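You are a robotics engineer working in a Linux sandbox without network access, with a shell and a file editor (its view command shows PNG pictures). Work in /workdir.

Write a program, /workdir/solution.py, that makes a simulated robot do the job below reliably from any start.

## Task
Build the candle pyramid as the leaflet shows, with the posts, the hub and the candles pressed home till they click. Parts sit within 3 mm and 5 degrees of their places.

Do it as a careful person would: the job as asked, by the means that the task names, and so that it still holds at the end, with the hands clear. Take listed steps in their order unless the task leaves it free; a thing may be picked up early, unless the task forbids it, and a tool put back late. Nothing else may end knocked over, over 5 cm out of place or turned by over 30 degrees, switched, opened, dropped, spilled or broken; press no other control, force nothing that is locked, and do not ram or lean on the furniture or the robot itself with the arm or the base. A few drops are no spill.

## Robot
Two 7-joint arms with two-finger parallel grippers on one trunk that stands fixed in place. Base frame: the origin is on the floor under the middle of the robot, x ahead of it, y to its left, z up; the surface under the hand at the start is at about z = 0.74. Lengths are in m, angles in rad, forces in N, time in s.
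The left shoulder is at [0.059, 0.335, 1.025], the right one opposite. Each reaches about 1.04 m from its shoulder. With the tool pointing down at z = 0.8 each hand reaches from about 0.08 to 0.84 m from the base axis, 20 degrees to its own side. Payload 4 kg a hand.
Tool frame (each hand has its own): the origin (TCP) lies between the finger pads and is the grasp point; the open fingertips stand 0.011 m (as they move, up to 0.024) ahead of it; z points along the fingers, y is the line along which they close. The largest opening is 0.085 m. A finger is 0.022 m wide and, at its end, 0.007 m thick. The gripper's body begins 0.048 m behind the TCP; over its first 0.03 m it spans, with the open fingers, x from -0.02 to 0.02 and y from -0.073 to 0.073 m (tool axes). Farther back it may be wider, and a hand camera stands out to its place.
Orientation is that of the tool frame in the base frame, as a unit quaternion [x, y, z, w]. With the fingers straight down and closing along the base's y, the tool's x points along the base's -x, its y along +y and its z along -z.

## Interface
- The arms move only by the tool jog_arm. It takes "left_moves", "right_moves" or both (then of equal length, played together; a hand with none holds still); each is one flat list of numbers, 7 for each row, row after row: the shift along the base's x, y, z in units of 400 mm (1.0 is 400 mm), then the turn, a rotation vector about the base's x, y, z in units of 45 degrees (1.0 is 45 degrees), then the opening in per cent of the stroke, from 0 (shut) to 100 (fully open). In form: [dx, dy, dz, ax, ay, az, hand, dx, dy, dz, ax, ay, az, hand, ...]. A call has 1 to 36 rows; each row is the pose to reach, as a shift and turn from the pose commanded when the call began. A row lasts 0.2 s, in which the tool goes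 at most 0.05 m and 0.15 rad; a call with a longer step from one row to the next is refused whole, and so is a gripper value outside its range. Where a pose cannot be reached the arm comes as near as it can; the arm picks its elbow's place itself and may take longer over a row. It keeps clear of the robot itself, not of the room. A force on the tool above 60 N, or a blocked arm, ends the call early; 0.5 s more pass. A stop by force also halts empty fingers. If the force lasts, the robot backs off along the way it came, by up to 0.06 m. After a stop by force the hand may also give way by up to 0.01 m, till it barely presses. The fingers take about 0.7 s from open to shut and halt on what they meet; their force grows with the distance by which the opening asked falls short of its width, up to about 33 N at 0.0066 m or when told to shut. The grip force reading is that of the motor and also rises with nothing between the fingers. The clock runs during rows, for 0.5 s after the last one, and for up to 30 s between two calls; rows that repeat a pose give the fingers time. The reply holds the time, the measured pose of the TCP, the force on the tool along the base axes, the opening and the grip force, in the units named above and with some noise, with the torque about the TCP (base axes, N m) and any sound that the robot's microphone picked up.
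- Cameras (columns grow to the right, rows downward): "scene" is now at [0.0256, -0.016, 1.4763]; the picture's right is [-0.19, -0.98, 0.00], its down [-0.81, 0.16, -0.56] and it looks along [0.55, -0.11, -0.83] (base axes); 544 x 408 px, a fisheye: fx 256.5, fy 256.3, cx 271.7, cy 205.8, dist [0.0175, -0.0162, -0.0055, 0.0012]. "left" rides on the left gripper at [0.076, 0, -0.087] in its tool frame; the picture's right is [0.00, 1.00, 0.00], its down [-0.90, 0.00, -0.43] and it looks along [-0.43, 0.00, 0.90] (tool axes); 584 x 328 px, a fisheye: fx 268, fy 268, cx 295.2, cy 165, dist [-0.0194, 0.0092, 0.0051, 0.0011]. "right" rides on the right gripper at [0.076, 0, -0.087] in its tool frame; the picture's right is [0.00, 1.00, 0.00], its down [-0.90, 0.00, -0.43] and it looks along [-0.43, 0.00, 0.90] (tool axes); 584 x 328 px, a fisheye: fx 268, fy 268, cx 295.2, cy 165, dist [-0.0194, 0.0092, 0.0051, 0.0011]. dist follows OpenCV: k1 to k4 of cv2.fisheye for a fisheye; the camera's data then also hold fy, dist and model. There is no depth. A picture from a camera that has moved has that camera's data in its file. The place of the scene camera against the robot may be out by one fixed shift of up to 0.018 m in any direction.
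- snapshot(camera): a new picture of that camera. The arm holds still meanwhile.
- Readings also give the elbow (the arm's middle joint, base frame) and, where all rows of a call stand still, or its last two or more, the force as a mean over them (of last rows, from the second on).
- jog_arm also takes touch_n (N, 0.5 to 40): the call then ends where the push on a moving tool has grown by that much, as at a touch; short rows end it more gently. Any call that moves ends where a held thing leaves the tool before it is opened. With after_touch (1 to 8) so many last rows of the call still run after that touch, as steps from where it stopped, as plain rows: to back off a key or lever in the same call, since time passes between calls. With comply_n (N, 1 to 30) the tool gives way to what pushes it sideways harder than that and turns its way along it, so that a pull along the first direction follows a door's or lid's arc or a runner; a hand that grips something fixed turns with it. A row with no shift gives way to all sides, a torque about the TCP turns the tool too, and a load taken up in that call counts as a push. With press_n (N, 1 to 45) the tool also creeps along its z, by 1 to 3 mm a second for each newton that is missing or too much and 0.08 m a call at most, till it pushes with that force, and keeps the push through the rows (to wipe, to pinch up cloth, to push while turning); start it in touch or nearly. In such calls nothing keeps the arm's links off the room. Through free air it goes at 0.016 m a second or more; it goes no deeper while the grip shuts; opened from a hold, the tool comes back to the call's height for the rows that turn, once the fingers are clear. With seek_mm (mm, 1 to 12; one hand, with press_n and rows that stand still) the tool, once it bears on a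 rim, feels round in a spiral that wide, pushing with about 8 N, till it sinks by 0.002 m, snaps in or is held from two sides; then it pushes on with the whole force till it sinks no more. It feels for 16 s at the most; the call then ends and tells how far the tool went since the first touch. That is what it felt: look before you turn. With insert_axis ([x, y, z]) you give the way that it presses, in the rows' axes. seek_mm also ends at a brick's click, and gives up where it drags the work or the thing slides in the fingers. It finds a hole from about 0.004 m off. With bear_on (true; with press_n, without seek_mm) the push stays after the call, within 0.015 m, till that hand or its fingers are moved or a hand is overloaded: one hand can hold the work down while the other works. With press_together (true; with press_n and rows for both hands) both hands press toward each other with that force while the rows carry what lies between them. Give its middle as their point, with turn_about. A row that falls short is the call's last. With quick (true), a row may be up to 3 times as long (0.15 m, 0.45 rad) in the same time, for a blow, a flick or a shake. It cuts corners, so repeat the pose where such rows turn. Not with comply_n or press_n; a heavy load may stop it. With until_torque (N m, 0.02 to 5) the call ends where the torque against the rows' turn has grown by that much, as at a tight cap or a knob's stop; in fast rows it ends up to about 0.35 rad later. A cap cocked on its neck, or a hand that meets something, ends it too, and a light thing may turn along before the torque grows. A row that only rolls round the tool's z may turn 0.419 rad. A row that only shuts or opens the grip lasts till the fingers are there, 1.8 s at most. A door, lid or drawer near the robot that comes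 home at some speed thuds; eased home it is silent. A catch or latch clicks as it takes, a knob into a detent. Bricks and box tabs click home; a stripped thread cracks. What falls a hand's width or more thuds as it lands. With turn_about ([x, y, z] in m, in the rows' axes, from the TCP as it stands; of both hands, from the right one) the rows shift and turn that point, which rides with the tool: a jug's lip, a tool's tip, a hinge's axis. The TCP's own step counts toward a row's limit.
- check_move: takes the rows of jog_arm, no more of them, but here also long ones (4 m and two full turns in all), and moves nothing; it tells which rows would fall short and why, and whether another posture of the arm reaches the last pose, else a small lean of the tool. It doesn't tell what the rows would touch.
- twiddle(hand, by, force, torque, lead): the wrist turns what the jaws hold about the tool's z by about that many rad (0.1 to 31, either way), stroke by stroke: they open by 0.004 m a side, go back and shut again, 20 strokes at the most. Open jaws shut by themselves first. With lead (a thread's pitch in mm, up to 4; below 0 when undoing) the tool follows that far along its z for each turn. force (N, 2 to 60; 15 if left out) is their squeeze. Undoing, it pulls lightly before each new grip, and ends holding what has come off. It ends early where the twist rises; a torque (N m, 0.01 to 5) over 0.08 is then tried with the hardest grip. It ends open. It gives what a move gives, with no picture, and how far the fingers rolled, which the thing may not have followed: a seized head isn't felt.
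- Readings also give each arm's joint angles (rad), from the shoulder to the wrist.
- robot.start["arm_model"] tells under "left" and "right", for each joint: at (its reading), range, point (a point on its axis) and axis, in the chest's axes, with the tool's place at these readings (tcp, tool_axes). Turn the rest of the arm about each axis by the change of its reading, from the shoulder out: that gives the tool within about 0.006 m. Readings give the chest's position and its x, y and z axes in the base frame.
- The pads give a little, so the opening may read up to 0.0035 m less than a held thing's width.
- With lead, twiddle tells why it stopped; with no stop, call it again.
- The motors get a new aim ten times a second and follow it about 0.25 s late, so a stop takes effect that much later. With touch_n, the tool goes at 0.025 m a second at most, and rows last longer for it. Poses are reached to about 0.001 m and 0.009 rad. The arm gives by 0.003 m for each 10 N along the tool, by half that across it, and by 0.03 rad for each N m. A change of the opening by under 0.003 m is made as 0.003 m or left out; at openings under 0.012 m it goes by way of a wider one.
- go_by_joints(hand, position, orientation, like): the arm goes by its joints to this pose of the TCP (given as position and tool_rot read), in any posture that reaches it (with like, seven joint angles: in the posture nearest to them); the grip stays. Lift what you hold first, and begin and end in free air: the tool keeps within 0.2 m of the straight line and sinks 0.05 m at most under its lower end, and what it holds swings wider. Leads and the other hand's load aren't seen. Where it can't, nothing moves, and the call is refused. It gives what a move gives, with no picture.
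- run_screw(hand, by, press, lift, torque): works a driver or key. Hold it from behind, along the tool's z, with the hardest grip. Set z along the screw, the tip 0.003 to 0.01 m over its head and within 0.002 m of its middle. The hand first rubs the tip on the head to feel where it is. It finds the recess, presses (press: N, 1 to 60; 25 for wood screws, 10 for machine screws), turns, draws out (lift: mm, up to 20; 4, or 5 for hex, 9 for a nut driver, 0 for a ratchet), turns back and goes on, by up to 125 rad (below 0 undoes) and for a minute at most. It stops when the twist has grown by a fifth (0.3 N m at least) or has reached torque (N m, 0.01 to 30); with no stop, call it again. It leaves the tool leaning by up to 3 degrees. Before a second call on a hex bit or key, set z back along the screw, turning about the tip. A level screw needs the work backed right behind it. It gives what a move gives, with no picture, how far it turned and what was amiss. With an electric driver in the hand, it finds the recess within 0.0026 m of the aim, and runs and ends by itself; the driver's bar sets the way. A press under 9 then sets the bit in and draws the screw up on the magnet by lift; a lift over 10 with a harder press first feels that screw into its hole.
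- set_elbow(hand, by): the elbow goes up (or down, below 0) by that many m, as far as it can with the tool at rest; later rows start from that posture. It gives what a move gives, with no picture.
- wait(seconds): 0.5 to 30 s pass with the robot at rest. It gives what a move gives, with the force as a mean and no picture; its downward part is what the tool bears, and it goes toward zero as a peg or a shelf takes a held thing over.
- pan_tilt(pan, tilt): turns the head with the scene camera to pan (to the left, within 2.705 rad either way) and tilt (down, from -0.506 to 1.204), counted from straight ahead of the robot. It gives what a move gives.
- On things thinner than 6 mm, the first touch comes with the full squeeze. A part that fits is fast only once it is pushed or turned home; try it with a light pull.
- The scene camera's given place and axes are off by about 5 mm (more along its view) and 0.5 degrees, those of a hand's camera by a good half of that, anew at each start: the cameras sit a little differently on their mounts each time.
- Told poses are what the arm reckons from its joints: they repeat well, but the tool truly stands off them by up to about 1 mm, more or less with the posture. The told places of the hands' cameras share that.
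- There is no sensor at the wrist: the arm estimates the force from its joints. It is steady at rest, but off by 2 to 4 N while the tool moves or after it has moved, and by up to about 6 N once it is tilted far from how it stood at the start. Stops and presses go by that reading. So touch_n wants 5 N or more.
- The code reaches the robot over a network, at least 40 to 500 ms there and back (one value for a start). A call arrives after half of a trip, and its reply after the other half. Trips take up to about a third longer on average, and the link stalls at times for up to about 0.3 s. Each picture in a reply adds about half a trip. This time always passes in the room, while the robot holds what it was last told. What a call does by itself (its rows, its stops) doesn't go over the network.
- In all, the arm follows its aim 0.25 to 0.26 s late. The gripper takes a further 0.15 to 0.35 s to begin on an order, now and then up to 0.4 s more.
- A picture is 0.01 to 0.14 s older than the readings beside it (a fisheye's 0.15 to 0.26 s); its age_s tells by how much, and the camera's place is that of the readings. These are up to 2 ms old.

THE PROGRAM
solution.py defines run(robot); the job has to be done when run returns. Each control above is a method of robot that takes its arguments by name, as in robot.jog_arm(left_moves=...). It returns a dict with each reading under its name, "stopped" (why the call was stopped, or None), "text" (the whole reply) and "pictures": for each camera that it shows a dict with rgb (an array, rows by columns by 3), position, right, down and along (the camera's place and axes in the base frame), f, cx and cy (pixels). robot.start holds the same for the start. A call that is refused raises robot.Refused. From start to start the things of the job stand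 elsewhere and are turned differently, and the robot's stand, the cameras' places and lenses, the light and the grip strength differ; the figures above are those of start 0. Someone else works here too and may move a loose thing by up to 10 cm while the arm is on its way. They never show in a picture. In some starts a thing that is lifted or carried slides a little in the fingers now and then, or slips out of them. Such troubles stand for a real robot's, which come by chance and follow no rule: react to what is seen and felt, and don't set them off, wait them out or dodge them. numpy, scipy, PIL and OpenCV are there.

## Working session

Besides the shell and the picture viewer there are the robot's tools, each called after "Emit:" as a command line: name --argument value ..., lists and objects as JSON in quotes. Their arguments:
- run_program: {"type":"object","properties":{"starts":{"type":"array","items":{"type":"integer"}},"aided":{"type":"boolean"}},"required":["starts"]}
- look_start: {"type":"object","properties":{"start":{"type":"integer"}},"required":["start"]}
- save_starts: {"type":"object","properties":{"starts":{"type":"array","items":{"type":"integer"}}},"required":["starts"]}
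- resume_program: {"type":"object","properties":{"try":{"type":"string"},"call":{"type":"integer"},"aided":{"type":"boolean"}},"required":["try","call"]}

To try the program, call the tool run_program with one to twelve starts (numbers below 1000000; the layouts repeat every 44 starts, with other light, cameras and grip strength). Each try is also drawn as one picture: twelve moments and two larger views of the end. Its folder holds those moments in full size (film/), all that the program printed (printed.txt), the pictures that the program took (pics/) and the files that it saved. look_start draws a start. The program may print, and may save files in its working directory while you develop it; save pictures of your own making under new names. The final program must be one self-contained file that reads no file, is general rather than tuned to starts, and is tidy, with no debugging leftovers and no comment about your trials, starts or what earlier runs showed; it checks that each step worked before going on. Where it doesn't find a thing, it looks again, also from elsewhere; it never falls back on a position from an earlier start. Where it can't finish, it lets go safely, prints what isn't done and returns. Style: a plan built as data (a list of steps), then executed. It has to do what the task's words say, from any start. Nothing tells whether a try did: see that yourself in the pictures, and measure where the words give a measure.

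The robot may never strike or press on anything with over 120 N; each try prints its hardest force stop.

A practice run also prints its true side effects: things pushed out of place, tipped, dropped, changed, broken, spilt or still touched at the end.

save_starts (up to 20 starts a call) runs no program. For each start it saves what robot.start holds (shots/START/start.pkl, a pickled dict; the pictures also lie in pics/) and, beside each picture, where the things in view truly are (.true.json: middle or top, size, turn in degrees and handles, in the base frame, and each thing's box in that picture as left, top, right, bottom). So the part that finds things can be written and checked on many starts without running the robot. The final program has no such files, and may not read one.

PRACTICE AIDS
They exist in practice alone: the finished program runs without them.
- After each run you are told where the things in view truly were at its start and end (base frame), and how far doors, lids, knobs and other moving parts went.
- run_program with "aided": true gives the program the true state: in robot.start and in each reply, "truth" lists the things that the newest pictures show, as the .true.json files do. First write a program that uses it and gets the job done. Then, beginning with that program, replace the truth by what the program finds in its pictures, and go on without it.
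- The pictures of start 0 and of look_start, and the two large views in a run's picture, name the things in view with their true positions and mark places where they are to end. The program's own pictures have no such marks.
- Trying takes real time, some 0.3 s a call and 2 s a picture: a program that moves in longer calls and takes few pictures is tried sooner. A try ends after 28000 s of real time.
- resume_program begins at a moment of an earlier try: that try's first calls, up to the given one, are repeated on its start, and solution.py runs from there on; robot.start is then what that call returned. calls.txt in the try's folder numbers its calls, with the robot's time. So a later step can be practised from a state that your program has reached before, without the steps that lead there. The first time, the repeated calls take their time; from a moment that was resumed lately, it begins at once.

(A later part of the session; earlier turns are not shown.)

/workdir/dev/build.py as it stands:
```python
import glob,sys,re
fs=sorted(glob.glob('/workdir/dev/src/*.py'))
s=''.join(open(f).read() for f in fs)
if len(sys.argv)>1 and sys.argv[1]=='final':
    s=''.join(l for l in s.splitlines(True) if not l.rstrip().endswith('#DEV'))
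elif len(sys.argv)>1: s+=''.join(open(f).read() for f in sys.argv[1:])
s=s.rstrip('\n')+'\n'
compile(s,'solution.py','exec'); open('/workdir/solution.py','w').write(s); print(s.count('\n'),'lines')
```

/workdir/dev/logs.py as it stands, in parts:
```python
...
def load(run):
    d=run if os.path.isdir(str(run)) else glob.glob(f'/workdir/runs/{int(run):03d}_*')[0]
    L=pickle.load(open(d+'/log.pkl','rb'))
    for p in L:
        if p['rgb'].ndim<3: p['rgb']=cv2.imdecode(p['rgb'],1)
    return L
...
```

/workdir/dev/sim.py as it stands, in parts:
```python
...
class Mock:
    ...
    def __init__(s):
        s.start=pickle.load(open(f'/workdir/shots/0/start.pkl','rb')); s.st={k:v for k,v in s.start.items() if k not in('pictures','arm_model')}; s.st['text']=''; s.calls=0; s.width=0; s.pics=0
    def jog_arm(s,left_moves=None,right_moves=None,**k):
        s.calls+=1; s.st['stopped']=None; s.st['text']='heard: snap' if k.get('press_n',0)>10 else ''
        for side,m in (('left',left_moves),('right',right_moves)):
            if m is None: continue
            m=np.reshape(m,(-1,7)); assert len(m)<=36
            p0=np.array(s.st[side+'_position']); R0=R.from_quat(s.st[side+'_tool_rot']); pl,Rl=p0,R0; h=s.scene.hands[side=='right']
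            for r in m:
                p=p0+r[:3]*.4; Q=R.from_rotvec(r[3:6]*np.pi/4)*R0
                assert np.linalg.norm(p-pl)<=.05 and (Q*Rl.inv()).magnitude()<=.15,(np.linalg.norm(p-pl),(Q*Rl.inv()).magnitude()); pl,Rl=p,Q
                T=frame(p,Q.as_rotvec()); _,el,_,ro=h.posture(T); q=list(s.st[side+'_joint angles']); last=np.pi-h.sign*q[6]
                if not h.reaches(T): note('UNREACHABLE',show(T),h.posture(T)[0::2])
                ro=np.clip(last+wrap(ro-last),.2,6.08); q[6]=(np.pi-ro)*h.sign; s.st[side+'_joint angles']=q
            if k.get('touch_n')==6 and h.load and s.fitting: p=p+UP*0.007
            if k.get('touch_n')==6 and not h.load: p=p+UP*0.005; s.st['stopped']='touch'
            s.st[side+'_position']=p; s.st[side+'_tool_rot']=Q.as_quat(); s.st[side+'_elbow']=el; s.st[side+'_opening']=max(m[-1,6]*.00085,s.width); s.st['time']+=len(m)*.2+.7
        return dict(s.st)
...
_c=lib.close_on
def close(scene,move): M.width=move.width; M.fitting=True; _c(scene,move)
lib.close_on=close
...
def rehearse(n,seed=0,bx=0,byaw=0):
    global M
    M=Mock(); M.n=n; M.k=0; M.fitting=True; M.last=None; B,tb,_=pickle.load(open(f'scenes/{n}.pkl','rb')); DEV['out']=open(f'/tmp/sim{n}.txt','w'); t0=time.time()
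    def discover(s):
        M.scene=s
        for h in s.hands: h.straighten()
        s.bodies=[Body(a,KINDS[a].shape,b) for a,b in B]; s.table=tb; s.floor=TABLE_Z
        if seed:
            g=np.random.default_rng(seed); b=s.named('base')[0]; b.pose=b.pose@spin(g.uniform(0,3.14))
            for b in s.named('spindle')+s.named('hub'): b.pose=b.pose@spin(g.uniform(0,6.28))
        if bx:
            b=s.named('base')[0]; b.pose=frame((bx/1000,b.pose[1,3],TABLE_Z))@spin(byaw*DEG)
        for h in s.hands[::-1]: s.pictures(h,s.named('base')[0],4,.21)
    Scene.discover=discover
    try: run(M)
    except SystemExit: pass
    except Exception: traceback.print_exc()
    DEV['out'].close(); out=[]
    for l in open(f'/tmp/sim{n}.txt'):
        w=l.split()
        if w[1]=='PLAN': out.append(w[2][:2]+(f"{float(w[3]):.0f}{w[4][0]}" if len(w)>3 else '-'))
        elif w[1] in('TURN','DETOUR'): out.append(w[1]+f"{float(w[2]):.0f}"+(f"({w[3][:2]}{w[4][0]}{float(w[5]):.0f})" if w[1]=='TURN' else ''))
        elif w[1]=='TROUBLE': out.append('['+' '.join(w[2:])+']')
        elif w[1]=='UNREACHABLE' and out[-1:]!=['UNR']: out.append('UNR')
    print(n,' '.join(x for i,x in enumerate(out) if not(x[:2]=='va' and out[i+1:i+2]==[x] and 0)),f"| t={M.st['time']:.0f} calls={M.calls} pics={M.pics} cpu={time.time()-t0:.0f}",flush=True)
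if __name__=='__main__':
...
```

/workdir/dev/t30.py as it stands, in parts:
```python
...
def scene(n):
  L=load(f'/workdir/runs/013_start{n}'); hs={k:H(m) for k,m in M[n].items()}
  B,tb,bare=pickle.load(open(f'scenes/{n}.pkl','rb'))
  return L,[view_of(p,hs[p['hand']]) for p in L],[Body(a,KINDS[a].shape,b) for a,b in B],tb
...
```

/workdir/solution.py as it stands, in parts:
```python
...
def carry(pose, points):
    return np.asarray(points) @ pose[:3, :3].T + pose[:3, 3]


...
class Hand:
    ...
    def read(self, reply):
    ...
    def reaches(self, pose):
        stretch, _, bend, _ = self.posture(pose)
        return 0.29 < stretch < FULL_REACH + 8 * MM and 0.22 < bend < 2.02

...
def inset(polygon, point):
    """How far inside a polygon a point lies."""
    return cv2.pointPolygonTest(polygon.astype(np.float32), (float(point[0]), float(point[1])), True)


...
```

View /workdir/v/a.png

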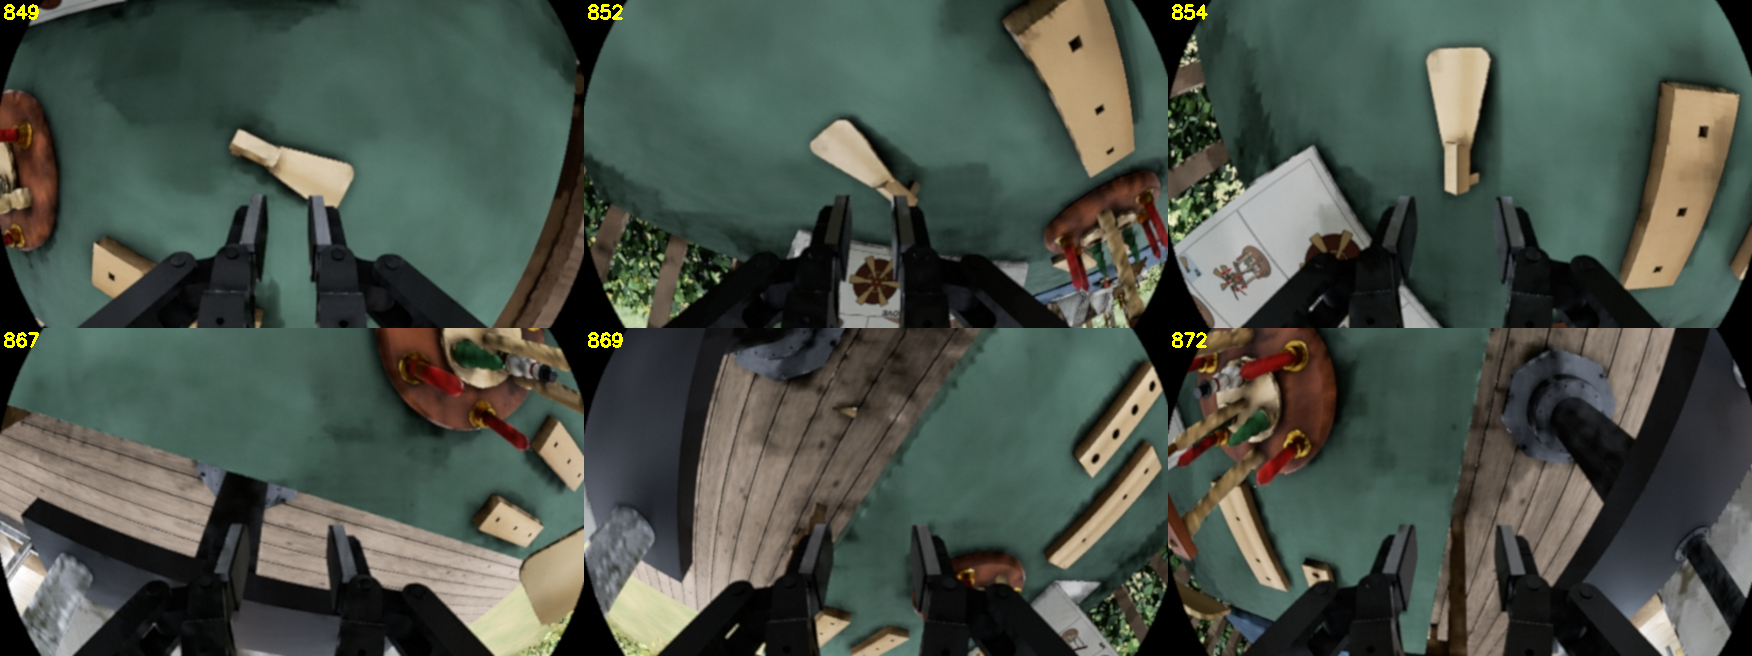

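```bash
cd /workdir/runs; ls -ld --time-style=full-iso 031_start*/film.png 031_start34/solution.py | awk '{print $7,$9}'; for d in 02[5-9]_* 030_*; do grep -h -E "DETOUR|left the tool" $d/notes.txt | grep -v TROUBLE | sed "s/^/$d /" | cut -c1-175; done
```

```text
00:00:00.000000000 031_start34/film.png
14:53:53.058850492 031_start34/solution.py
00:00:00.000000000 031_start35/film.png
00:00:00.000000000 031_start36/film.png
00:00:00.000000000 031_start37/film.png
00:00:00.000000000 031_start38/film.png
00:00:00.000000000 031_start39/film.png
00:00:00.000000000 031_start40/film.png
00:00:00.000000000 031_start41/film.png
00:00:00.000000000 031_start42/film.png
00:00:00.000000000 031_start43/film.png
025_start15 [207|215|55] DETOUR 7.38 right 16.70 [ 754.6 -124.3  752.1][-25.7  10.8 -30.3] [ 739.2 -200.9  753. ][  0.   11.  -29.5]
025_start17 [224|224|57] DETOUR 2.05 right 11.80 [ 801.5 -152.2  754.9][160.5  10.4 -30.6] [534.9 201.2 753. ][-150.    11.   -29.5]
025_start17 [1604|1375|293]    mv l 6 [506.8 418.4 804.5] err [ -1.5  -0.4 -18.5][-0.   0.1  0. ] w 0.00 F [ 0.7 -0.6 -0.2] q [-0.2  0.9  0.   1.3  0.   1.3  0.1]  stopped in 
025_start17 [2134|1778|357] DETOUR 3.63 left 11.80 [ 450.9 -115.1  754.9][-99.8   3.4   8.7] [465.1 158.8 753. ][ 30.   11.  -29.5]
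025_start17 [2221|1839|372] DETOUR 6.53 right 16.70 [ 700.6 -319.3  753.7][-47.4  10.7 -30.1] [465.1 158.8 753. ][ 30.   11.  -29.5]
025_start17 [2251|1861|381] DETOUR 6.44 right 16.70 [ 700.6 -319.5  755.6][-47.5  10.8 -29.6] [465.1 158.8 753. ][ 30.   11.  -29.5]
025_start25 [1900|1462|231]    mv r 6 [ 750.8 -307.8  823.4] err [ 0.2  0.8 -0.3][-0. -0.  0.] w 0.00 F [-0.7 -1.  -1. ] q [ 0.3  0.9  0.3  1.3 -0.1  0.6 -0.5]  stopped in row
025_start25 [2092|1601|255] DETOUR 5.91 right 16.70 [ 744.9 -462.6  752. ][-126.4   10.3  -29.2] [479.2 119.1 753. ][  0.   11.  -29.5]
025_start25 [2123|1628|264] DETOUR 5.87 right 16.70 [ 744.8 -461.7  751.3][-126.7    9.7  -30.9] [479.2 119.1 753. ][ -0.   11.  -29.5]
025_start25 [2316|1765|289] DETOUR 9.32 right 11.80 [ 726.8 -194.7  751.9][-18.7   7.8 -40.6] [479.  119.  753.1][  0.    9.5 -34. ]
025_start27 [656|529|101]    mv r 24 [ 574.1 -107.8  855.5] err [-155.4  -68.4   -0.3][-0.1 -0.3 -0.1] w 0.00 F [-0.6  0.8  0.9] q [ 0.3  0.6  0.1  1.8 -0.9  0.5 -1.5]  stoppe
026_start15 [203|257|42] DETOUR 7.36 right 16.70 [ 754.3 -124.5  752.2][-25.4  10.8 -29.7] [ 739.2 -200.9  753. ][ -0.   11.  -29.5]
026_start15 [1659|1496|182] DETOUR 2.85 right 11.80 [ 654.6 -346.8  754. ][ 26.7  -6.  -19.2] [540.9 119.2 753. ][ 90.   11.  -29.5]
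026_start15 [1681|1523|190] DETOUR 2.88 right 11.80 [ 654.4 -346.6  752.2][ 26.9  -6.4 -19.4] [540.9 119.2 753. ][ 90.   11.  -29.5]
026_start15 [1808|1637|214] DETOUR 6.43 right 16.70 [ 818.6 -283.3  754. ][-103.8   10.5  -29.7] [574.9 181.2 753. ][-150.    11.   -29.5]
026_start15 [1840|1663|223] DETOUR 6.42 right 16.70 [ 819.4 -282.9  752.1][-104.    10.5  -29.7] [574.9 181.2 753. ][-150.    11.   -29.5]
026_start15 [1977|1776|239] DETOUR 9.08 left 16.70 [ 480.1 -216.1  753.8][-96.4  11.2 -32. ] [505.1 138.8 753. ][ 30.   11.  -29.5]
026_start15 [2000|1801|247] DETOUR 8.91 left 16.70 [ 479.9 -214.8  752.1][-95.8  10.7 -29.3] [505.1 138.8 753. ][ 30.   11.  -29.5]
026_start15 [2144|1944|262] DETOUR 11.05 right 11.80 [ 753.  -122.8  745.7][-29.1  -5.8 -76.4] [504.  179.6 758.8][-30.    9.5 -34. ]
026_start15 [2227|2014|271] DETOUR 7.84 left 11.80 [505.2 189.4 745.8][-31.8  -5.4 -76.5] [575.  181.4 755. ][-150.     9.5  -34. ]
026_start23 [1439|1313|171] DETOUR 5.64 right 16.70 [ 602.1 -153.1  753.2][-56.5  10.7 -30.2] [ 580.9 -240.8  753. ][ 90.   11.  -29.5]
026_start24 [1839|1701|221]    mv r 23 [ 648.7 -266.4  929.8] err [  52.8 -125.8  -86. ][  4.4   7.8 -27.1] w 0.00 F [-2.1  0.5 -2.4] q [-0.1  0.9  0.3  1.1 -0.9  1.5 -1.2]  s
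026_start24 [1926|1786|246] DETOUR 10.53 right 11.80 [ 672.7 -272.6  752.1][-134.7    0.1  166.3] [378.7  80.4 752.8][  0.   0. 167.]
026_start24 [2004|1852|256] DETOUR 10.34 left 6.80 [378.7  80.7 752.7][  0.4   0.4 166.5] [442.   45.4 753.6][120.  -7. -88.]
026_start24 [2060|1904|263] DETOUR 8.06 left 11.80 [441.1  47.  745.6][118.4  -5.6 -76.1] [384.   99.6 757.7][-30.    9.5 -34. ]
026_start26 [192|785|498] DETOUR 2.77 right 11.80 [ 496.7 -267.5  761.9][ 8.6  1.2 -1.8] [454.9 101.2 753. ][-150.    11.   -29.5]
026_start26 [282|858|515] DETOUR 2.73 left 11.80 [455.4 101.1 753.7][-149.8   11.   -29.8] [454.9 101.2 753. ][-150.    11.   -29.5]
026_start26 [344|910|532] DETOUR 2.82 left 11.80 [454.4 102.2 753.3][-149.5   11.   -30.8] [454.9 101.2 753. ][-150.    11.   -29.5]
026_start26 [403|959|548] DETOUR 2.70 left 11.80 [455.7 101.8 753.5][-149.8   11.   -29.6] [454.9 101.2 753. ][-150.    11.   -29.5]
026_start26 [464|1022|566] DETOUR 2.68 left 11.80 [455.8 100.9 753.5][-150.5   10.9  -29.4] [454.9 101.2 753. ][-150.    11.   -29.5]
026_start26 [527|1081|584] DETOUR 2.70 left 11.80 [455.4 101.3 753.3][-150.2   11.1  -29.6] [454.9 101.2 753. ][-150.    11.   -29.5]
026_start26 [589|1140|602] DETOUR 2.65 left 11.80 [454.9 101.8 753.3][-150.1   11.   -29.3] [454.9 101.2 753. ][-150.    11.   -29.5]
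026_start26 [651|1197|620] DETOUR 2.67 left 11.80 [455.5 101.5 753.3][-150.5   10.8  -29.5] [454.9 101.2 753. ][-150.    11.   -29.5]
026_start26 [713|1257|639] DETOUR 2.73 left 11.80 [455.2 100.9 753.4][-149.9   10.9  -29.7] [454.9 101.2 753. ][-150.    11.   -29.5]
026_start26 [775|1313|656] DETOUR 2.84 left 11.80 [454.8 101.4 753.1][-149.2   10.7  -30.4] [454.9 101.2 753. ][-150.    11.   -29.5]
026_start26 [835|1388|676] DETOUR 2.69 left 11.80 [454.8 101.8 753.3][-150.2   11.   -29.8] [454.9 101.2 753. ][-150.    11.   -29.5]
026_start26 [899|1460|693] DETOUR 2.64 left 11.80 [454.7 100.7 753.6][-150.2   11.2  -29.1] [454.9 101.2 753. ][-150.    11.   -29.5]
026_start26 [960|1518|710] DETOUR 2.66 left 11.80 [455.5 101.2 753.6][-150.6   11.2  -29.5] [454.9 101.2 753. ][-150.    11.   -29.5]
026_start26 [1022|1579|729] DETOUR 2.74 left 11.80 [454.  101.4 753.3][-149.7   11.   -30.1] [454.9 101.2 753. ][-150.    11.   -29.5]
026_start26 [1084|1635|748] DETOUR 2.71 left 11.80 [455.8 101.8 753.6][-150.2   11.2  -29.8] [454.9 101.2 753. ][-150.    11.   -29.5]
026_start26 [1148|1690|767] DETOUR 2.68 left 11.80 [456.2 100.8 753.7][-150.6   11.2  -29.3] [454.9 101.2 753. ][-150.    11.   -29.5]
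026_start26 [1211|1749|785] DETOUR 2.70 left 11.80 [455.6 102.3 753.3][-149.6   10.8  -29.7] [454.9 101.2 753. ][-150.    11.   -29.5]
026_start26 [1273|1808|802] DETOUR 2.63 left 11.80 [455.5 101.6 753.6][-149.9   11.2  -29. ] [454.9 101.2 753. ][-150.    11.   -29.5]
026_start26 [1333|1866|819] DETOUR 2.90 left 11.80 [455.2 101.  752.9][-149.4   10.7  -30.6] [454.9 101.2 753. ][-150.    11.   -29.5]
026_start26 [1392|1927|835] DETOUR 2.74 left 11.80 [455.4 101.1 753.9][-150.1   11.2  -30.1] [454.9 101.2 753. ][-150.    11.   -29.5]
026_start26 [1453|1986|852] DETOUR 2.58 left 11.80 [455.4 101.1 753.9][-150.3   11.2  -29.2] [454.9 101.2 753. ][-150.    11.   -29.5]
026_start26 [1513|2043|868] DETOUR 2.68 left 11.80 [455.1 100.5 753.4][-150.6   11.   -29.5] [454.9 101.2 753. ][-150.    11.   -29.5]
026_start26 [1574|2104|886] DETOUR 2.63 left 11.80 [454.8 100.8 754. ][-149.9   11.5  -29.5] [454.9 101.2 753. ][-150.    11.   -29.5]
026_start26 [1636|2161|903] DETOUR 2.77 left 11.80 [454.  100.7 753.2][-149.6   10.8  -30.2] [454.9 101.2 753. ][-150.    11.   -29.5]
026_start26 [1695|2215|920] DETOUR 2.64 left 11.80 [455.7 101.8 753.7][-149.6   11.2  -29.1] [454.9 101.2 753. ][-150.    11.   -29.5]
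026_start26 [1757|2272|937] DETOUR 2.69 left 11.80 [454.6 101.1 753.5][-149.9   11.1  -29.6] [454.9 101.2 753. ][-150.    11.   -29.5]
026_start26 [1818|2326|954] DETOUR 2.67 left 11.80 [454.7 102.2 753.5][-149.9   10.9  -29.5] [454.9 101.2 753. ][-150.    11.   -29.5]
026_start26 [1879|2381|971] DETOUR 2.70 left 11.80 [455.5 101.6 753.5][-149.6   11.1  -29.5] [454.9 101.2 753. ][-150.    11.   -29.5]
026_start26 [1941|2436|987] DETOUR 2.69 left 11.80 [455.2 100.4 753.6][-150.6   11.1  -29.5] [454.9 101.2 753. ][-150.    11.   -29.5]
026_start27 [1909|1740|224] DETOUR 6.31 right 16.70 [ 620.2 -382.5  752.6][-76.9  10.8 -29.9] [594.9 161.2 753. ][-150.    11.   -29.5]
026_start27 [1926|1760|233] DETOUR 6.31 right 16.70 [ 619.9 -382.8  753.6][-77.   10.7 -30.5] [594.9 161.2 753. ][-150.    11.   -29.5]
026_start27 [2087|1901|250] DETOUR 7.46 right 16.70 [ 616.2 -224.5  752.9][-105.4   10.8  -29.1] [519.2 139.1 753. ][  0.   11.  -29.5]
026_start27 [2102|1923|258] DETOUR 7.36 right 16.70 [ 616.  -224.9  753.6][-105.6   10.9  -29.8] [519.2 139.1 753. ][  0.   11.  -29.5]
026_start27 [3286|3027|577] DETOUR 5.10 right 11.80 [ 807.9 -609.7  757. ][-23.4  15.  -39.4] [525.1 118.8 753. ][ 30.   11.  -29.5]
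026_start27 [3639|3341|690] DETOUR 9.63 right 11.80 [ 465.6 -625.4  747. ][  -3.    -7.7 -105.2] [519. 139. 755.][  0.    9.5 -34. ]
026_start27 [4146|3853|918] DETOUR 6.69 right 6.80 [ 506.4 -624.6  747.7][   1.8  -10.2 -121. ] [519.  138.2 753. ][ -0.  -7. -88.]
026_start27 [4315|4001|974] DETOUR 11.46 left 2.00 [906.4 644.8 749.4][ 178.    -7.7 -116. ] [558.3 181.1 746.3][-90.   -5.6 -77. ]
026_start27 [6373|5725|1636] DETOUR 5.65 right 11.80 [ 825.3 -608.8  759.7][-24.4  13.2 -48.8] [525.1 118.8 753. ][ 30.   11.  -29.5]
026_start27 [6700|6036|1731] DETOUR 7.19 right 11.80 [ 444.7 -625.2  742.5][ -6.6  -9.2 -87.7] [519. 139. 755.][  0.    9.5 -34. ]
026_start28 [1883|1702|216] DETOUR 5.57 right 11.80 [ 665.5 -353.9  752.9][ 78.9  10.7 -31. ] [384.2  19.7 753. ][-30.   11.  -29.5]
027_start2 [1981|2149|328] DETOUR 5.97 right 11.80 [ 669.6 -270.7  753.7][-28.6  10.6 -30. ] [440.3 104.2 753. ][ 60.   11.  -29.5]
027_start2 [2018|2197|351] DETOUR 6.10 right 11.80 [ 669.6 -270.5  753.9][-28.8  10.5 -30.4] [440.3 104.2 753. ][ 60.   11.  -29.5]
027_start26 [194|265|41] DETOUR 4.42 right 11.80 [ 496.7 -267.4  763.3][ 8.7  1.  -1.7] [400.3  44.2 753. ][ 60.   11.  -29.5]
027_start27 [1787|1960|287] DETOUR 2.21 right 11.80 [ 681.2 -237.9  763.1][ 5.   1.4 -0.7] [560.9  99.2 753. ][ 90.   11.  -29.5]
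027_start27 [1951|2135|314] DETOUR 6.31 right 16.70 [ 620.4 -382.7  751.9][-77.   10.6 -29.9] [594.9 161.2 753. ][-150.    11.   -29.5]
027_start27 [1976|2169|331] DETOUR 6.30 right 16.70 [ 620.  -382.7  752.8][-77.   10.5 -30.3] [594.9 161.2 753. ][-150.    11.   -29.5]
027_start27 [2344|2515|393] DETOUR 7.16 right 16.70 [ 616.2 -224.5  752.7][-105.5   11.4  -30.9] [519.2 139.1 753. ][  0.   11.  -29.5]
027_start27 [2375|2551|409] DETOUR 7.39 right 16.70 [ 616.  -225.   752.9][-105.8   10.7  -30.1] [519.2 139.1 753. ][  0.   11.  -29.5]
027_start27 [2542|2703|430] DETOUR 10.13 right 11.80 [ 775.5 -392.8  761.5][ 83.2   9.1 153.7] [580.3 104.  752.8][120.   0. 167.]
027_start27 [2723|2874|466] DETOUR 8.42 left 11.80 [ 490.9 -198.5  753.6][-99.8  11.4 -31.2] [519.  139.  753.1][  0.    9.5 -34. ]
027_start30 [218|289|54] DETOUR 3.37 right 11.80 [ 529.8 -329.4  763.8][ 0.1  1.3 -0.7] [365.1 138.8 753. ][ 30.   11.  -29.5]
027_start30 [1875|2159|422] DETOUR 9.34 left 11.80 [ 489.9 -379.6  750.2][-127.8    0.2  -61.5] [384.   19.6 754. ][-30.    9.5 -34. ]
027_start30 [1924|2209|436] DETOUR 9.19 left 11.80 [ 489.7 -379.5  750.5][-127.3    0.5  -60.5] [384.   19.6 754. ][-30.    9.5 -34. ]
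027_start31 [1683|1723|212] DETOUR 5.87 right 16.70 [ 615.1 -455.1  752.6][-100.7   10.4  -29.5] [455.8  80.3 753. ][150.   11.  -29.5]
027_start31 [1722|1783|241] DETOUR 5.85 right 16.70 [ 615.1 -455.2  753.2][-100.7   10.5  -30. ] [455.8  80.3 753. ][150.   11.  -29.5]
027_start31 [1863|1942|275] DETOUR 11.67 right 11.80 [454.5  77.9 746.5][145.7  -5.7 -75.8] [379.   61.  755.1][-90.    9.5 -34. ]
027_start31 [1903|1983|285] DETOUR 11.83 left 11.80 [454.1  77.2 746.5][145.5  -5.6 -75.7] [379.   61.  758.8][-90.    9.5 -34. ]
028_start10 [1606|2178|238] DETOUR 5.82 right 16.70 [ 603.2 -280.3  752.4][ -1.8  10.4 -31.9] [460.8 140.9 753. ][180.   11.  -29.5]
028_start12 [1728|2274|260] DETOUR 5.54 right 16.70 [ 641.4 -190.5  752.6][ -7.   10.2 -30.6] [405.1 -41.2 753. ][ 30.   11.  -29.5]
028_start12 [1790|2343|273] DETOUR 5.78 left 11.80 [399.4 -27.8 746.5][ 23.7  -5.3 -75.6] [481. -19. 754.][180.    9.5 -34. ]
028_start12 [1830|2390|282] DETOUR 5.79 left 11.80 [399.4 -28.2 746.4][ 23.5  -5.8 -76. ] [481. -19. 754.][180.    9.5 -34. ]
028_start14 [1830|2466|295] DETOUR 6.17 right 16.70 [ 677.6 -450.2  753.2][-99.8  10.8 -29.5] [525.1  98.8 753. ][ 30.   11.  -29.5]
028_start14 [1856|2523|308] DETOUR 6.00 right 16.70 [ 677.6 -450.4  752.7][-100.1   10.4  -30.7] [525.1  98.8 753. ][ 30.   11.  -29.5]
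028_start14 [1943|2615|329] DETOUR 8.82 right 11.80 [ 707.9 -457.4  746.4][-112.    -5.5  -75.9] [519.   99.  753.1][  0.    9.5 -34. ]
028_start14 [1981|2654|341] DETOUR 8.77 right 11.80 [ 708.1 -457.9  746.5][-112.1   -5.5  -75.8] [519.   99.  753.1][  0.    9.5 -34. ]
028_start14 [2187|2860|371] DETOUR 10.04 right 11.80 [ 824.8 -486.8  763.2][ 81.   10.5 151.4] [559.6  58.7 752.8][ 90.   0. 167.]
028_start27 [2007|2705|300] DETOUR 6.05 right 16.70 [ 620.2 -382.6  752.2][-76.8  10.4 -30.8] [519.2 139.1 753. ][  0.   11.  -29.5]
028_start27 [2025|2727|309] DETOUR 6.05 right 16.70 [ 620.  -382.7  752.7][-77.   10.8 -30.1] [519.2 139.1 753. ][  0.   11.  -29.5]
028_start27 [2199|2885|329] DETOUR 7.46 right 16.70 [ 616.2 -224.3  752.2][-105.4   10.3  -30.2] [519.2 139.1 753. ][  0.   11.  -29.5]
028_start27 [2224|2913|338] DETOUR 7.46 right 16.70 [ 615.8 -224.9  752.5][-105.6   10.7  -30. ] [519.2 139.1 753. ][  0.   11.  -29.5]
028_start27 [2529|3231|406] DETOUR 5.04 right 11.80 [ 496.3 -133.8  752.9][-103.7   10.9  -30.6] [540.3 104.2 753. ][ 60.   11.  -29.5]
028_start27 [2551|3254|414] DETOUR 4.97 right 11.80 [ 496.3 -134.   752.6][-103.9   10.7  -30. ] [540.3 104.2 753. ][ 60.   11.  -29.5]
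028_start31 [1619|2188|227] DETOUR 5.86 right 16.70 [ 615.3 -455.   752.5][-100.7   10.3  -29.7] [455.8  80.3 753. ][150.   11.  -29.5]
028_start31 [1642|2227|242] DETOUR 5.85 right 16.70 [ 615.1 -455.3  752.3][-100.7   10.4  -30.4] [455.8  80.3 753. ][150.   11.  -29.5]
028_start33 [1509|2074|214] DETOUR 4.07 left 11.80 [ 377.7 -231.9  755.5][-81.5   4.2   5.3] [441.2 125.1 753. ][120.   11.  -29.5]
028_start33 [1541|2112|225] DETOUR 5.49 right 16.70 [ 613.3 -217.1  752.9][ -5.1  10.8 -30.8] [385.1 138.8 753. ][ 30.   11.  -29.5]
028_start33 [1660|2223|243] DETOUR 5.53 right 16.70 [ 619.2 -201.2  752.8][-12.6  10.8 -30.1] [385.1 138.8 753. ][ 30.   11.  -29.5]
028_start33 [1827|2410|271] DETOUR 9.53 right 11.80 [ 338.6 -236.3  754.2][-83.6   0.8 165.9] [440.3 124.  752.8][120.   0. 167.]
028_start33 [1857|2458|282] DETOUR 9.51 right 11.80 [ 338.  -236.2  752.8][-83.3  -0.1 166.7] [440.3 124.  752.8][120.   0. 167.]
028_start33 [1929|2536|295] DETOUR 9.05 left 6.80 [440.6 123.5 752.9][119.6  -0.1 166.4] [456.4 141.1 753.6][150.  -7. -88.]
028_start33 [1995|2602|305] DETOUR 8.74 left 11.80 [456.7 143.9 746.4][146.8  -5.6 -76. ] [441.4 125.  757.7][120.    9.5 -34. ]
028_start6 [1696|2292|231] DETOUR 5.64 right 16.70 [ 595.3 -103.9  753.3][-34.   11.  -29.5] [365.1 -21.2 753. ][ 30.   11.  -29.5]
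028_start8 [2023|2715|293] DETOUR 11.77 right 16.70 [ 656.  -383.5  752.8][-98.3  10.9 -29.4] [495.8  40.3 753. ][150.   11.  -29.5]
028_start8 [2055|2758|313] DETOUR 10.30 right 16.70 [ 656.1 -384.3  753.4][-98.7  10.8 -30.3] [495.8  40.3 753. ][150.   11.  -29.5]
028_start8 [2101|2797|320]    mv r 24 [ 548.7 -193.9 1031. ] err [ 105.4 -190.9    1.5][   7.  -12. -124.] w 0.00 F [-0.2  0.5 -0.2] q [ 0.5  0.4  0.3  1.4 -0.1  1.2  0.2]  st
028_start8 [2223|2946|378] DETOUR 15.27 right 11.80 [ 774.6 -314.9  746.8][178.5 -17.  -84. ] [424.   79.6 761.7][-30.    9.5 -34. ]
028_start8 [2275|3003|400] DETOUR 6.39 right 16.70 [ 773.2 -240.9  752.4][-104.1    9.8  -31.2] [495.8  40.3 753. ][150.   11.  -29.5]
028_start8 [2316|3059|428] DETOUR 6.30 right 16.70 [ 772.9 -241.1  752.3][-104.    10.1  -30.2] [495.8  40.3 753. ][150.   11.  -29.5]
028_start9 [901|1337|146]    mv r 24 [454.5  -2.  840.4] err [-112.4   28.3  -93.4][-30.7  -0.2 103.8] w 0.00 F [-1.3  0.5 -1.6] q [ 0.5  0.8 -0.4  1.4  0.4  1.1  0.4]  stoppe
028_start9 [2124|2751|322] DETOUR 5.73 right 16.70 [ 717.1 -294.2  752.9][-37.9  10.4 -31. ] [465.1 158.8 753. ][ 30.   11.  -29.5]
028_start9 [2158|2786|333] DETOUR 5.73 right 16.70 [ 717.2 -294.3  752.4][-38.1  10.4 -31. ] [465.1 158.8 753. ][ 30.   11.  -29.5]
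028_start9 [2286|2938|376] DETOUR 9.09 right 16.70 [ 699.5 -119.9  752.6][-27.7  10.5 -30.8] [534.9 201.2 753. ][-150.    11.   -29.5]
029_start16 [1750|1970|201] DETOUR 11.97 left 11.80 [ 272.5 -300.1  747.2][ 80.9  -4.7 -71.2] [361.  139.  760.8][ 90.    9.5 -34. ]
029_start16 [1777|2007|211] DETOUR 11.01 left 11.80 [ 272.8 -299.9  746.4][ 80.5  -5.5 -76.2] [361.  139.  760.8][ 90.    9.5 -34. ]
029_start16 [1862|2074|219] DETOUR 8.15 left 11.80 [351.6 137.1 746.6][ 86.7  -5.5 -75.2] [381.4 145.  755. ][120.    9.5 -34. ]
029_start44 [1876|2111|240] DETOUR 8.14 right 16.70 [ 426.7 -303.8  753.6][113.6  -5.9 -16.7] [455.8  20.3 753. ][150.   11.  -29.5]
029_start44 [1900|2182|259] DETOUR 7.91 right 16.70 [ 426.8 -303.8  753. ][113.6  -6.1 -17.3] [425.1  78.8 753. ][ 30.   11.  -29.5]
029_start44 [2001|2266|274] DETOUR 11.17 left 11.80 [ 448.3 -300.   752.9][ 98.4  -0.2 166.9] [455.6  19.  752.8][150.   0. 167.]
029_start44 [2042|2303|284] DETOUR 11.10 left 11.80 [ 449.7 -300.   753.4][ 98.5   0.1 166.5] [455.6  19.  752.8][150.   0. 167.]
029_start44 [2103|2364|292] DETOUR 7.85 left 6.80 [456.6  18.8 752.9][149.3   0.1 166.4] [456.4  21.1 753.6][150.  -7. -88.]
029_start45 [1576|1853|236] DETOUR 6.02 right 16.70 [ 588.5 -115.6  752.8][-17.3  10.6 -30.1] [454.9 221.2 753. ][-150.    11.   -29.5]
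029_start47 [1486|1712|189] DETOUR 16.10 left 13.80 [742.   27.8 747.2][-173.8   81.9  -87.2] [420.  -77.  746.9][  0.  75. -90.]
029_start48 [1584|1803|222] DETOUR 4.37 right 11.80 [ 540.2 -212.1  753. ][88.8  3.3  9.1] [420.9 159.2 753. ][ 90.   11.  -29.5]
029_start49 [1812|2062|236] DETOUR 5.75 right 16.70 [ 729.7 -422.5  753.4][-120.2   10.7  -30.5] [500.8  20.9 753. ][180.   11.  -29.5]
029_start49 [1840|2098|247] DETOUR 5.75 right 16.70 [ 729.5 -422.5  752.7][-120.6   10.3  -30.1] [500.8  20.9 753. ][180.   11.  -29.5]
029_start49 [2015|2280|277] DETOUR 6.90 right 16.70 [ 754.6 -278.5  752.6][-113.1   10.5  -30.1] [500.8  20.9 753. ][180.   11.  -29.5]
029_start49 [2244|2514|312] DETOUR 14.93 right 2.00 [ 585.7 -283.8  746.4][-39.9  -5.8 -76.2] [494.7  42.  746.3][-150.    -5.6  -77. ]
029_start49 [2346|2621|322] DETOUR 5.31 left 11.80 [495.9  41.1 746.4][-150.5   -5.6  -76.2] [424.   39.6 753.1][-30.    9.5 -34. ]
029_start55 [229|344|45] DETOUR 15.34 right 11.80 [ 635.5 -108.   753.3][-50.4   0.2 167. ] [419.6 -21.3 752.8][ 90.   0. 167.]
029_start55 [1980|2298|297] DETOUR 6.13 right 16.70 [ 783.8 -232.6  752.4][-63.1  10.6 -30.2] [425.1 138.8 753. ][ 30.   11.  -29.5]
029_start55 [2010|2338|309] DETOUR 6.12 right 16.70 [ 784.5 -233.2  752.9][-63.6  10.8 -29.9] [425.1 138.8 753. ][ 30.   11.  -29.5]
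029_start55 [2146|2466|321] DETOUR 10.52 right 6.80 [418.6 -22.  753.1][ 90.4   0.1 166.6] [474.6   2.  753.6][-150.   -7.  -88.]
029_start55 [2175|2498|329] DETOUR 10.47 right 6.80 [418.2 -21.3 752.9][ 90.4   0.  166.8] [474.6   2.  753.6][-150.   -7.  -88.]
029_start55 [2251|2567|337] DETOUR 7.48 left 11.80 [473.7   2.9 746.5][-150.4   -5.6  -75.7] [404.   -0.4 754. ][-30.    9.5 -34. ]
029_start55 [2284|2596|345] DETOUR 7.88 left 11.80 [474.3   2.1 746.6][-150.7   -5.6  -75.9] [404.   -0.4 754. ][-30.    9.5 -34. ]
029_start61 [2082|2656|521] DETOUR 4.65 left 11.80 [ 452.2 -116.1  753.5][-100.5    3.9   10.4] [485.1 178.8 753. ][ 30.   11.  -29.5]
029_start61 [2112|2685|530] DETOUR 4.82 left 11.80 [ 451.6 -116.5  753.3][-100.3    4.     9.2] [485.1 178.8 753. ][ 30.   11.  -29.5]
029_start61 [2294|2872|553] DETOUR 7.53 right 11.80 [ 701.3 -320.3  753.4][-47.2  11.  -30.4] [485.1 178.8 753. ][ 30.   11.  -29.5]
029_start61 [2326|2904|564] DETOUR 7.64 right 11.80 [ 701.1 -320.7  753.1][-47.3  10.8 -30.8] [485.1 178.8 753. ][ 30.   11.  -29.5]
029_start62 [1916|2133|271] DETOUR 6.07 right 16.70 [ 759.2 -284.5  752.8][-97.8  10.6 -29.9] [535.8   0.3 753. ][150.   11.  -29.5]
029_start62 [2038|2282|294] DETOUR 8.69 left 11.80 [536.6   0.8 746.4][142.5  -5.7 -76.1] [464.   39.6 755. ][-30.    9.5 -34. ]
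029_start65 [2439|2485|277] DETOUR 6.97 right 16.70 [ 794.9 -299.3  752.7][-60.4  10.8 -29.8] [519.2  19.1 753. ][ -0.   11.  -29.5]
030_start46 [499|621|59]    mv l 3 [571.9 -31.  822.4] err [ 0.1 -0.  -0.2][-0.3 -0.3  0. ] w 0.00 F [0.  0.1 2.3] q [ 0.8  0.8 -0.   1.6  0.8  0.6  1.5]  stopped in row 3 (le
030_start46 [2306|2444|275]    mv l 6 [ 486.9 -274.1  808.9] err [-0.4 -0.4  0.2][ 0. -0. -0.] w 0.00 F [-0.1 -1.4  2. ] q [ 1.   1.1 -0.3  0.9  0.9  1.1 -0. ]  stopped in row
030_start46 [2402|2530|299] DETOUR 6.42 right 16.70 [ 670.5 -269.7  752.6][-29.4  10.6 -31.3] [425.1 118.8 753. ][ 30.   11.  -29.5]
030_start46 [2438|2564|312] DETOUR 6.42 right 16.70 [ 670.  -270.1  752.8][-28.7  10.7 -30.9] [425.1 118.8 753. ][ 30.   11.  -29.5]
030_start46 [2657|2734|345] DETOUR 6.80 right 16.70 [ 479.5 -287.2  752.3][ 58.4  10.4 -29.7] [494.9 161.2 753. ][-150.    11.   -29.5]
030_start50 [1648|1859|176] DETOUR 5.64 right 16.70 [ 595.5 -104.8  753.2][-33.9  11.  -29.7] [365.1 -21.2 753. ][ 30.   11.  -29.5]
030_start52 [2621|2723|353] DETOUR 6.19 right 16.70 [ 689.  -376.8  753.2][-101.2   10.8  -29.8] [425.1  38.8 753. ][ 30.   11.  -29.5]
030_start52 [2651|2753|363] DETOUR 6.12 right 16.70 [ 689.1 -376.8  753.3][-101.3   10.7  -30.4] [419.2  59.1 753. ][ -0.   11.  -29.5]
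030_start53 [1996|2127|230] DETOUR 6.00 right 16.70 [ 716.5 -292.4  753.3][-37.8  10.3 -29.6] [465.1 178.8 753. ][ 30.   11.  -29.5]
030_start53 [2031|2160|243] DETOUR 5.98 right 16.70 [ 717.3 -293.   752.6][-38.   10.5 -30.6] [465.1 178.8 753. ][ 30.   11.  -29.5]
030_start53 [2166|2285|266] DETOUR 9.97 right 16.70 [ 699.2 -118.9  752.7][-27.8  10.6 -30.8] [465.1 178.8 753. ][ 30.   11.  -29.5]
030_start56 [1793|2039|235] DETOUR 6.17 right 16.70 [ 641.2 -189.3  752.5][ -7.1  10.4 -30.4] [474.9  21.2 753. ][-150.    11.   -29.5]
030_start58 [1580|1861|217] DETOUR 5.90 right 16.70 [ 677.4 -450.   753.4][-100.    10.3  -29.5] [519.2 119.1 753. ][  0.   11.  -29.5]
030_start58 [1605|1892|229] DETOUR 5.81 right 16.70 [ 677.7 -449.8  752.7][-100.    10.6  -31. ] [519.2 119.1 753. ][  0.   11.  -29.5]
030_start58 [1727|2038|254] DETOUR 9.65 right 11.80 [ 821.4 -484.   768.1][ 78.1  14.5 150.8] [559.6  78.7 752.8][ 90.  -0. 167.]
030_start59 [224|389|47] DETOUR 6.96 right 16.70 [ 753.5 -123.2  752.9][-25.7  10.6 -30.6] [ 600.9 -200.8  753. ][ 90.   11.  -29.5]
030_start59 [1952|2203|203] DETOUR 4.67 left 11.80 [ 601.6 -199.4  752.8][ 89.5  10.4 -30.2] [561.2 125.1 753. ][120.   11.  -29.5]
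030_start59 [2144|2390|233] DETOUR 6.36 right 16.70 [ 654.  -345.5  753.5][ 26.6  -5.5 -19.1] [505.1 138.8 753. ][ 30.   11.  -29.5]
030_start59 [2174|2418|243] DETOUR 6.36 right 16.70 [ 653.8 -345.4  753.2][ 26.9  -6.4 -19. ] [505.1 138.8 753. ][ 30.   11.  -29.5]
030_start59 [2319|2545|262] DETOUR 6.35 right 16.70 [ 818.  -282.2  753.9][-103.4   11.5  -28.9] [574.9 181.2 753. ][-150.    11.   -29.5]
030_start59 [2353|2576|272] DETOUR 6.46 right 16.70 [ 818.3 -281.7  752.8][-103.9   10.4  -30.2] [574.9 181.2 753. ][-150.    11.   -29.5]
030_start59 [2545|2732|293] DETOUR 8.37 left 16.70 [ 479.6 -215.3  753.4][-96.4  11.1 -31.7] [505.1 138.8 753. ][ 30.   11.  -29.5]
030_start59 [2570|2755|301] DETOUR 8.11 left 16.70 [ 479.6 -214.3  753. ][-96.2  10.7 -29.6] [505.1 138.8 753. ][ 30.   11.  -29.5]
030_start60 [1460|1698|184] DETOUR 6.24 right 16.70 [ 580.6 -133.8  752.3][-38.5  10.5 -30.5] [420.8 200.9 753. ][180.   11.  -29.5]
030_start60 [1607|1842|201] DETOUR 11.17 left 11.80 [ 271.1 -300.6  749.7][ 83.8  -1.4 -69.4] [381.  159.  757.7][ 90.    9.5 -34. ]
030_start60 [1627|1866|210] DETOUR 10.64 left 11.80 [ 272.6 -300.2  746.4][ 80.5  -5.5 -76. ] [381.  159.  757.7][ 90.    9.5 -34. ]
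030_start64 [2351|2770|467] DETOUR 9.23 right 16.70 [ 760.3 -220.1  752.4][ 28.1  10.5 -30.7] [500.3 104.2 753. ][ 60.   11.  -29.5]
030_start64 [2367|2779|467]    mv r 6 [ 761.7 -219.7  803.7] err [-0.7 -0.6 -1. ][-0.   0.1  0. ] w 0.00 F [-1.7  2.1  3.8] q [-0.1  1.  -0.2  1.4 -0.7  0.5  1. ]  stopped in 
030_start64 [2461|2861|488] DETOUR 6.57 right 11.80 [ 744.1 -205.9  746.5][ 10.1  -5.4 -75.4] [479.  139.  753.1][  0.    9.5 -34. ]
```

```bash
cd /workdir/dev; python3 - <<'E'
s=open('sim.py').read()
if 'brink' not in s:
    s=s.replace("                if not h.reaches(T):","                if h.load: s.brink[-1]=min(s.brink[-1],(round(inset(s.scene.table,carry(T@h.load.local,h.load.shape.middle))*1000),h.load.name[:2]))\n                if not h.reaches(T):")
    s=s.replace("s.calls=0; s.width=0","s.brink=[]; s.calls=0; s.width=0")
    s=s.replace("def close(scene,move): M.width","def close(scene,move): M.brink.append((999,'')); M.width")
    s=s.replace('''cpu={time.time()-t0:.0f}",''','''cpu={time.time()-t0:.0f}",'BRINK',[b for b in M.brink if b[0]<80],''')
    open('sim.py','w').write(s)
E
python3 build.py; export OMP_NUM_THREADS=1; (timeout 560 python3 sim.py 20 15 2 27 > /tmp/a1.txt 2>&1 &  timeout 560 python3 sim.py 31 33 14 22 > /tmp/a2.txt 2>&1; wait); cat /tmp/a1.txt /tmp/a2.txt | grep BRINK; head -5 lib.py; cp final_031.py ../solution.py
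```

```text
2467 lines
20 sp3l sp3l tr3l tr3l tr10l tr10l sn- TURN8(spr90) sn3l sn3l po3l po3l po4l po4l be4r be4r ca2l ca2l ca2l ca2l ca13r TURN5(bel90) ca2l ca2l ca3l ca3l TURN5(bel-94) hu3r hu3r va3r va3r va4r va4r va6r TURN3(var-60) va3r va3r va6r TURN3(var-60) va4r va4r va8r TURN3(var-60) va4r va- DETOUR8 va- TURN5(val-90) va4l | t=1723 calls=594 pics=194 cpu=205 BRINK [(58, 'tr'), (75, 'sn'), (78, 'ca'), (57, 'va'), (75, 'va'), (-13, 'va')]
15 DETOUR11 sp7l sp7l tr3l tr3l tr5l tr5l sn9r TURN8(spr-60) sn3r sn3r po2l po2l po6l po6l be3l be3l ca2l ca2l ca3l ca3l ca4l ca4l ca5r ca5r hu3l hu3l va3r va3r va6r va6r va6l va- DETOUR3 va- DETOUR3 va7l va- DETOUR7 va- DETOUR7 va- TURN2(val30) va6l va- DETOUR9 va- DETOUR9 va- TURN6(val120) va6l | t=1730 calls=597 pics=193 cpu=145 BRINK [(56, 'va'), (67, 'sp'), (43, 'tr'), (52, 'tr'), (76, 'sn'), (37, 'be'), (16, 'ca'), (56, 'va'), (-26, 'va'), (-23, 'va'), (29, 'va'), (-34, 'va')]
2 sp2l sp2l tr3l tr3l tr4l tr4l sn5r sn5r po2l po2l po3l po3l be2r be2r ca2l ca2l ca2l ca2l ca6l ca6l ca8r TURN2(bel90) ca2l ca2l TURN2(bel-94) hu2r hu2r va2r va2r va3r va3r va5r va5r va5r va9l va9l va- DETOUR6 va- DETOUR6 va5r va5r | t=1587 calls=536 pics=181 cpu=181 BRINK [(53, 'tr'), (67, 'be')]
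31 sp2l sp2l tr3r tr3r tr3l tr3l sn5r sn5r po1l po1l po3l po3l be2r be2r ca2l ca2l ca2l ca2l ca2r ca2r ca4l ca4l hu1r hu1r va2r va2r va2r va2r va2r va3r va3r va- DETOUR6 va- DETOUR6 va3l va- va- DETOUR8 va- DETOUR8 va4r va4r | t=1543 calls=522 pics=183 cpu=104 BRINK [(55, 'be'), (54, 'ca'), (39, 'hu'), (64, 'va'), (-5, 'va'), (53, 'va'), (-28, 'va')]
33 sp2l sp2l tr3l tr3l tr3l tr3l sn6l TURN1(spr60) sn3l sn3l po1l po1l po2l po2l be2r be2r ca2l ca2l ca2l ca2l ca4l ca4l ca6l ca6l hu2l hu2l va3l va3l va4r va4r va5r va5r va5r va- DETOUR4 va- DETOUR4 va5l va- DETOUR6 va3l | t=1491 calls=509 pics=180 cpu=99 BRINK [(77, 'tr'), (40, 'tr'), (18, 'sn'), (69, 'be'), (60, 'va'), (35, 'va'), (13, 'va')]
14 sp4l sp4l tr3l tr3l tr4l tr4l sn6r sn6r po3l po3l po7l po7l be2r be2r ca2l ca2l ca3l ca3l ca4r ca4r ca4r ca4r hu3r hu3r va3r va4r va4r va6r TURN1(var-30) va3r va3r va6r va6r va8r TURN2(var-60) va6r va6r va- DETOUR6 va- DETOUR6 va- TURN2(var-60) va6r va6r | t=1598 calls=547 pics=181 cpu=266 BRINK [(20, 'tr'), (-31, 'sn'), (63, 'po'), (55, 'be'), (79, 'ca'), (76, 'va'), (-41, 'va'), (42, 'va')]
22 sp1l sp1l tr3r tr3r tr4l tr4l sn3r sn3r po1l po1l po2l po2l be2l be2l ca2l ca2l ca2l ca2l ca3l ca3l ca4l ca4l hu1l hu1l va2l va2l va2r va2r va2r va2r va4r va4r va5l va5l va8r TURN1(var-90) va5r va5r | t=1346 calls=463 pics=167 cpu=60 BRINK [(30, 'tr'), (48, 'sn'), (75, 'hu'), (21, 'va')]
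import glob,pickle,sys,time,json,os
_src=''.join(open(f).read() for f in sorted(glob.glob(os.path.dirname(os.path.abspath(__file__))+'/src/*.py')))
open('/tmp/_sol.py','w').write(_src)
exec(compile(_src,'/tmp/_sol.py','exec'))
np.set_printoptions(suppress=True,linewidth=200,precision=2)
```

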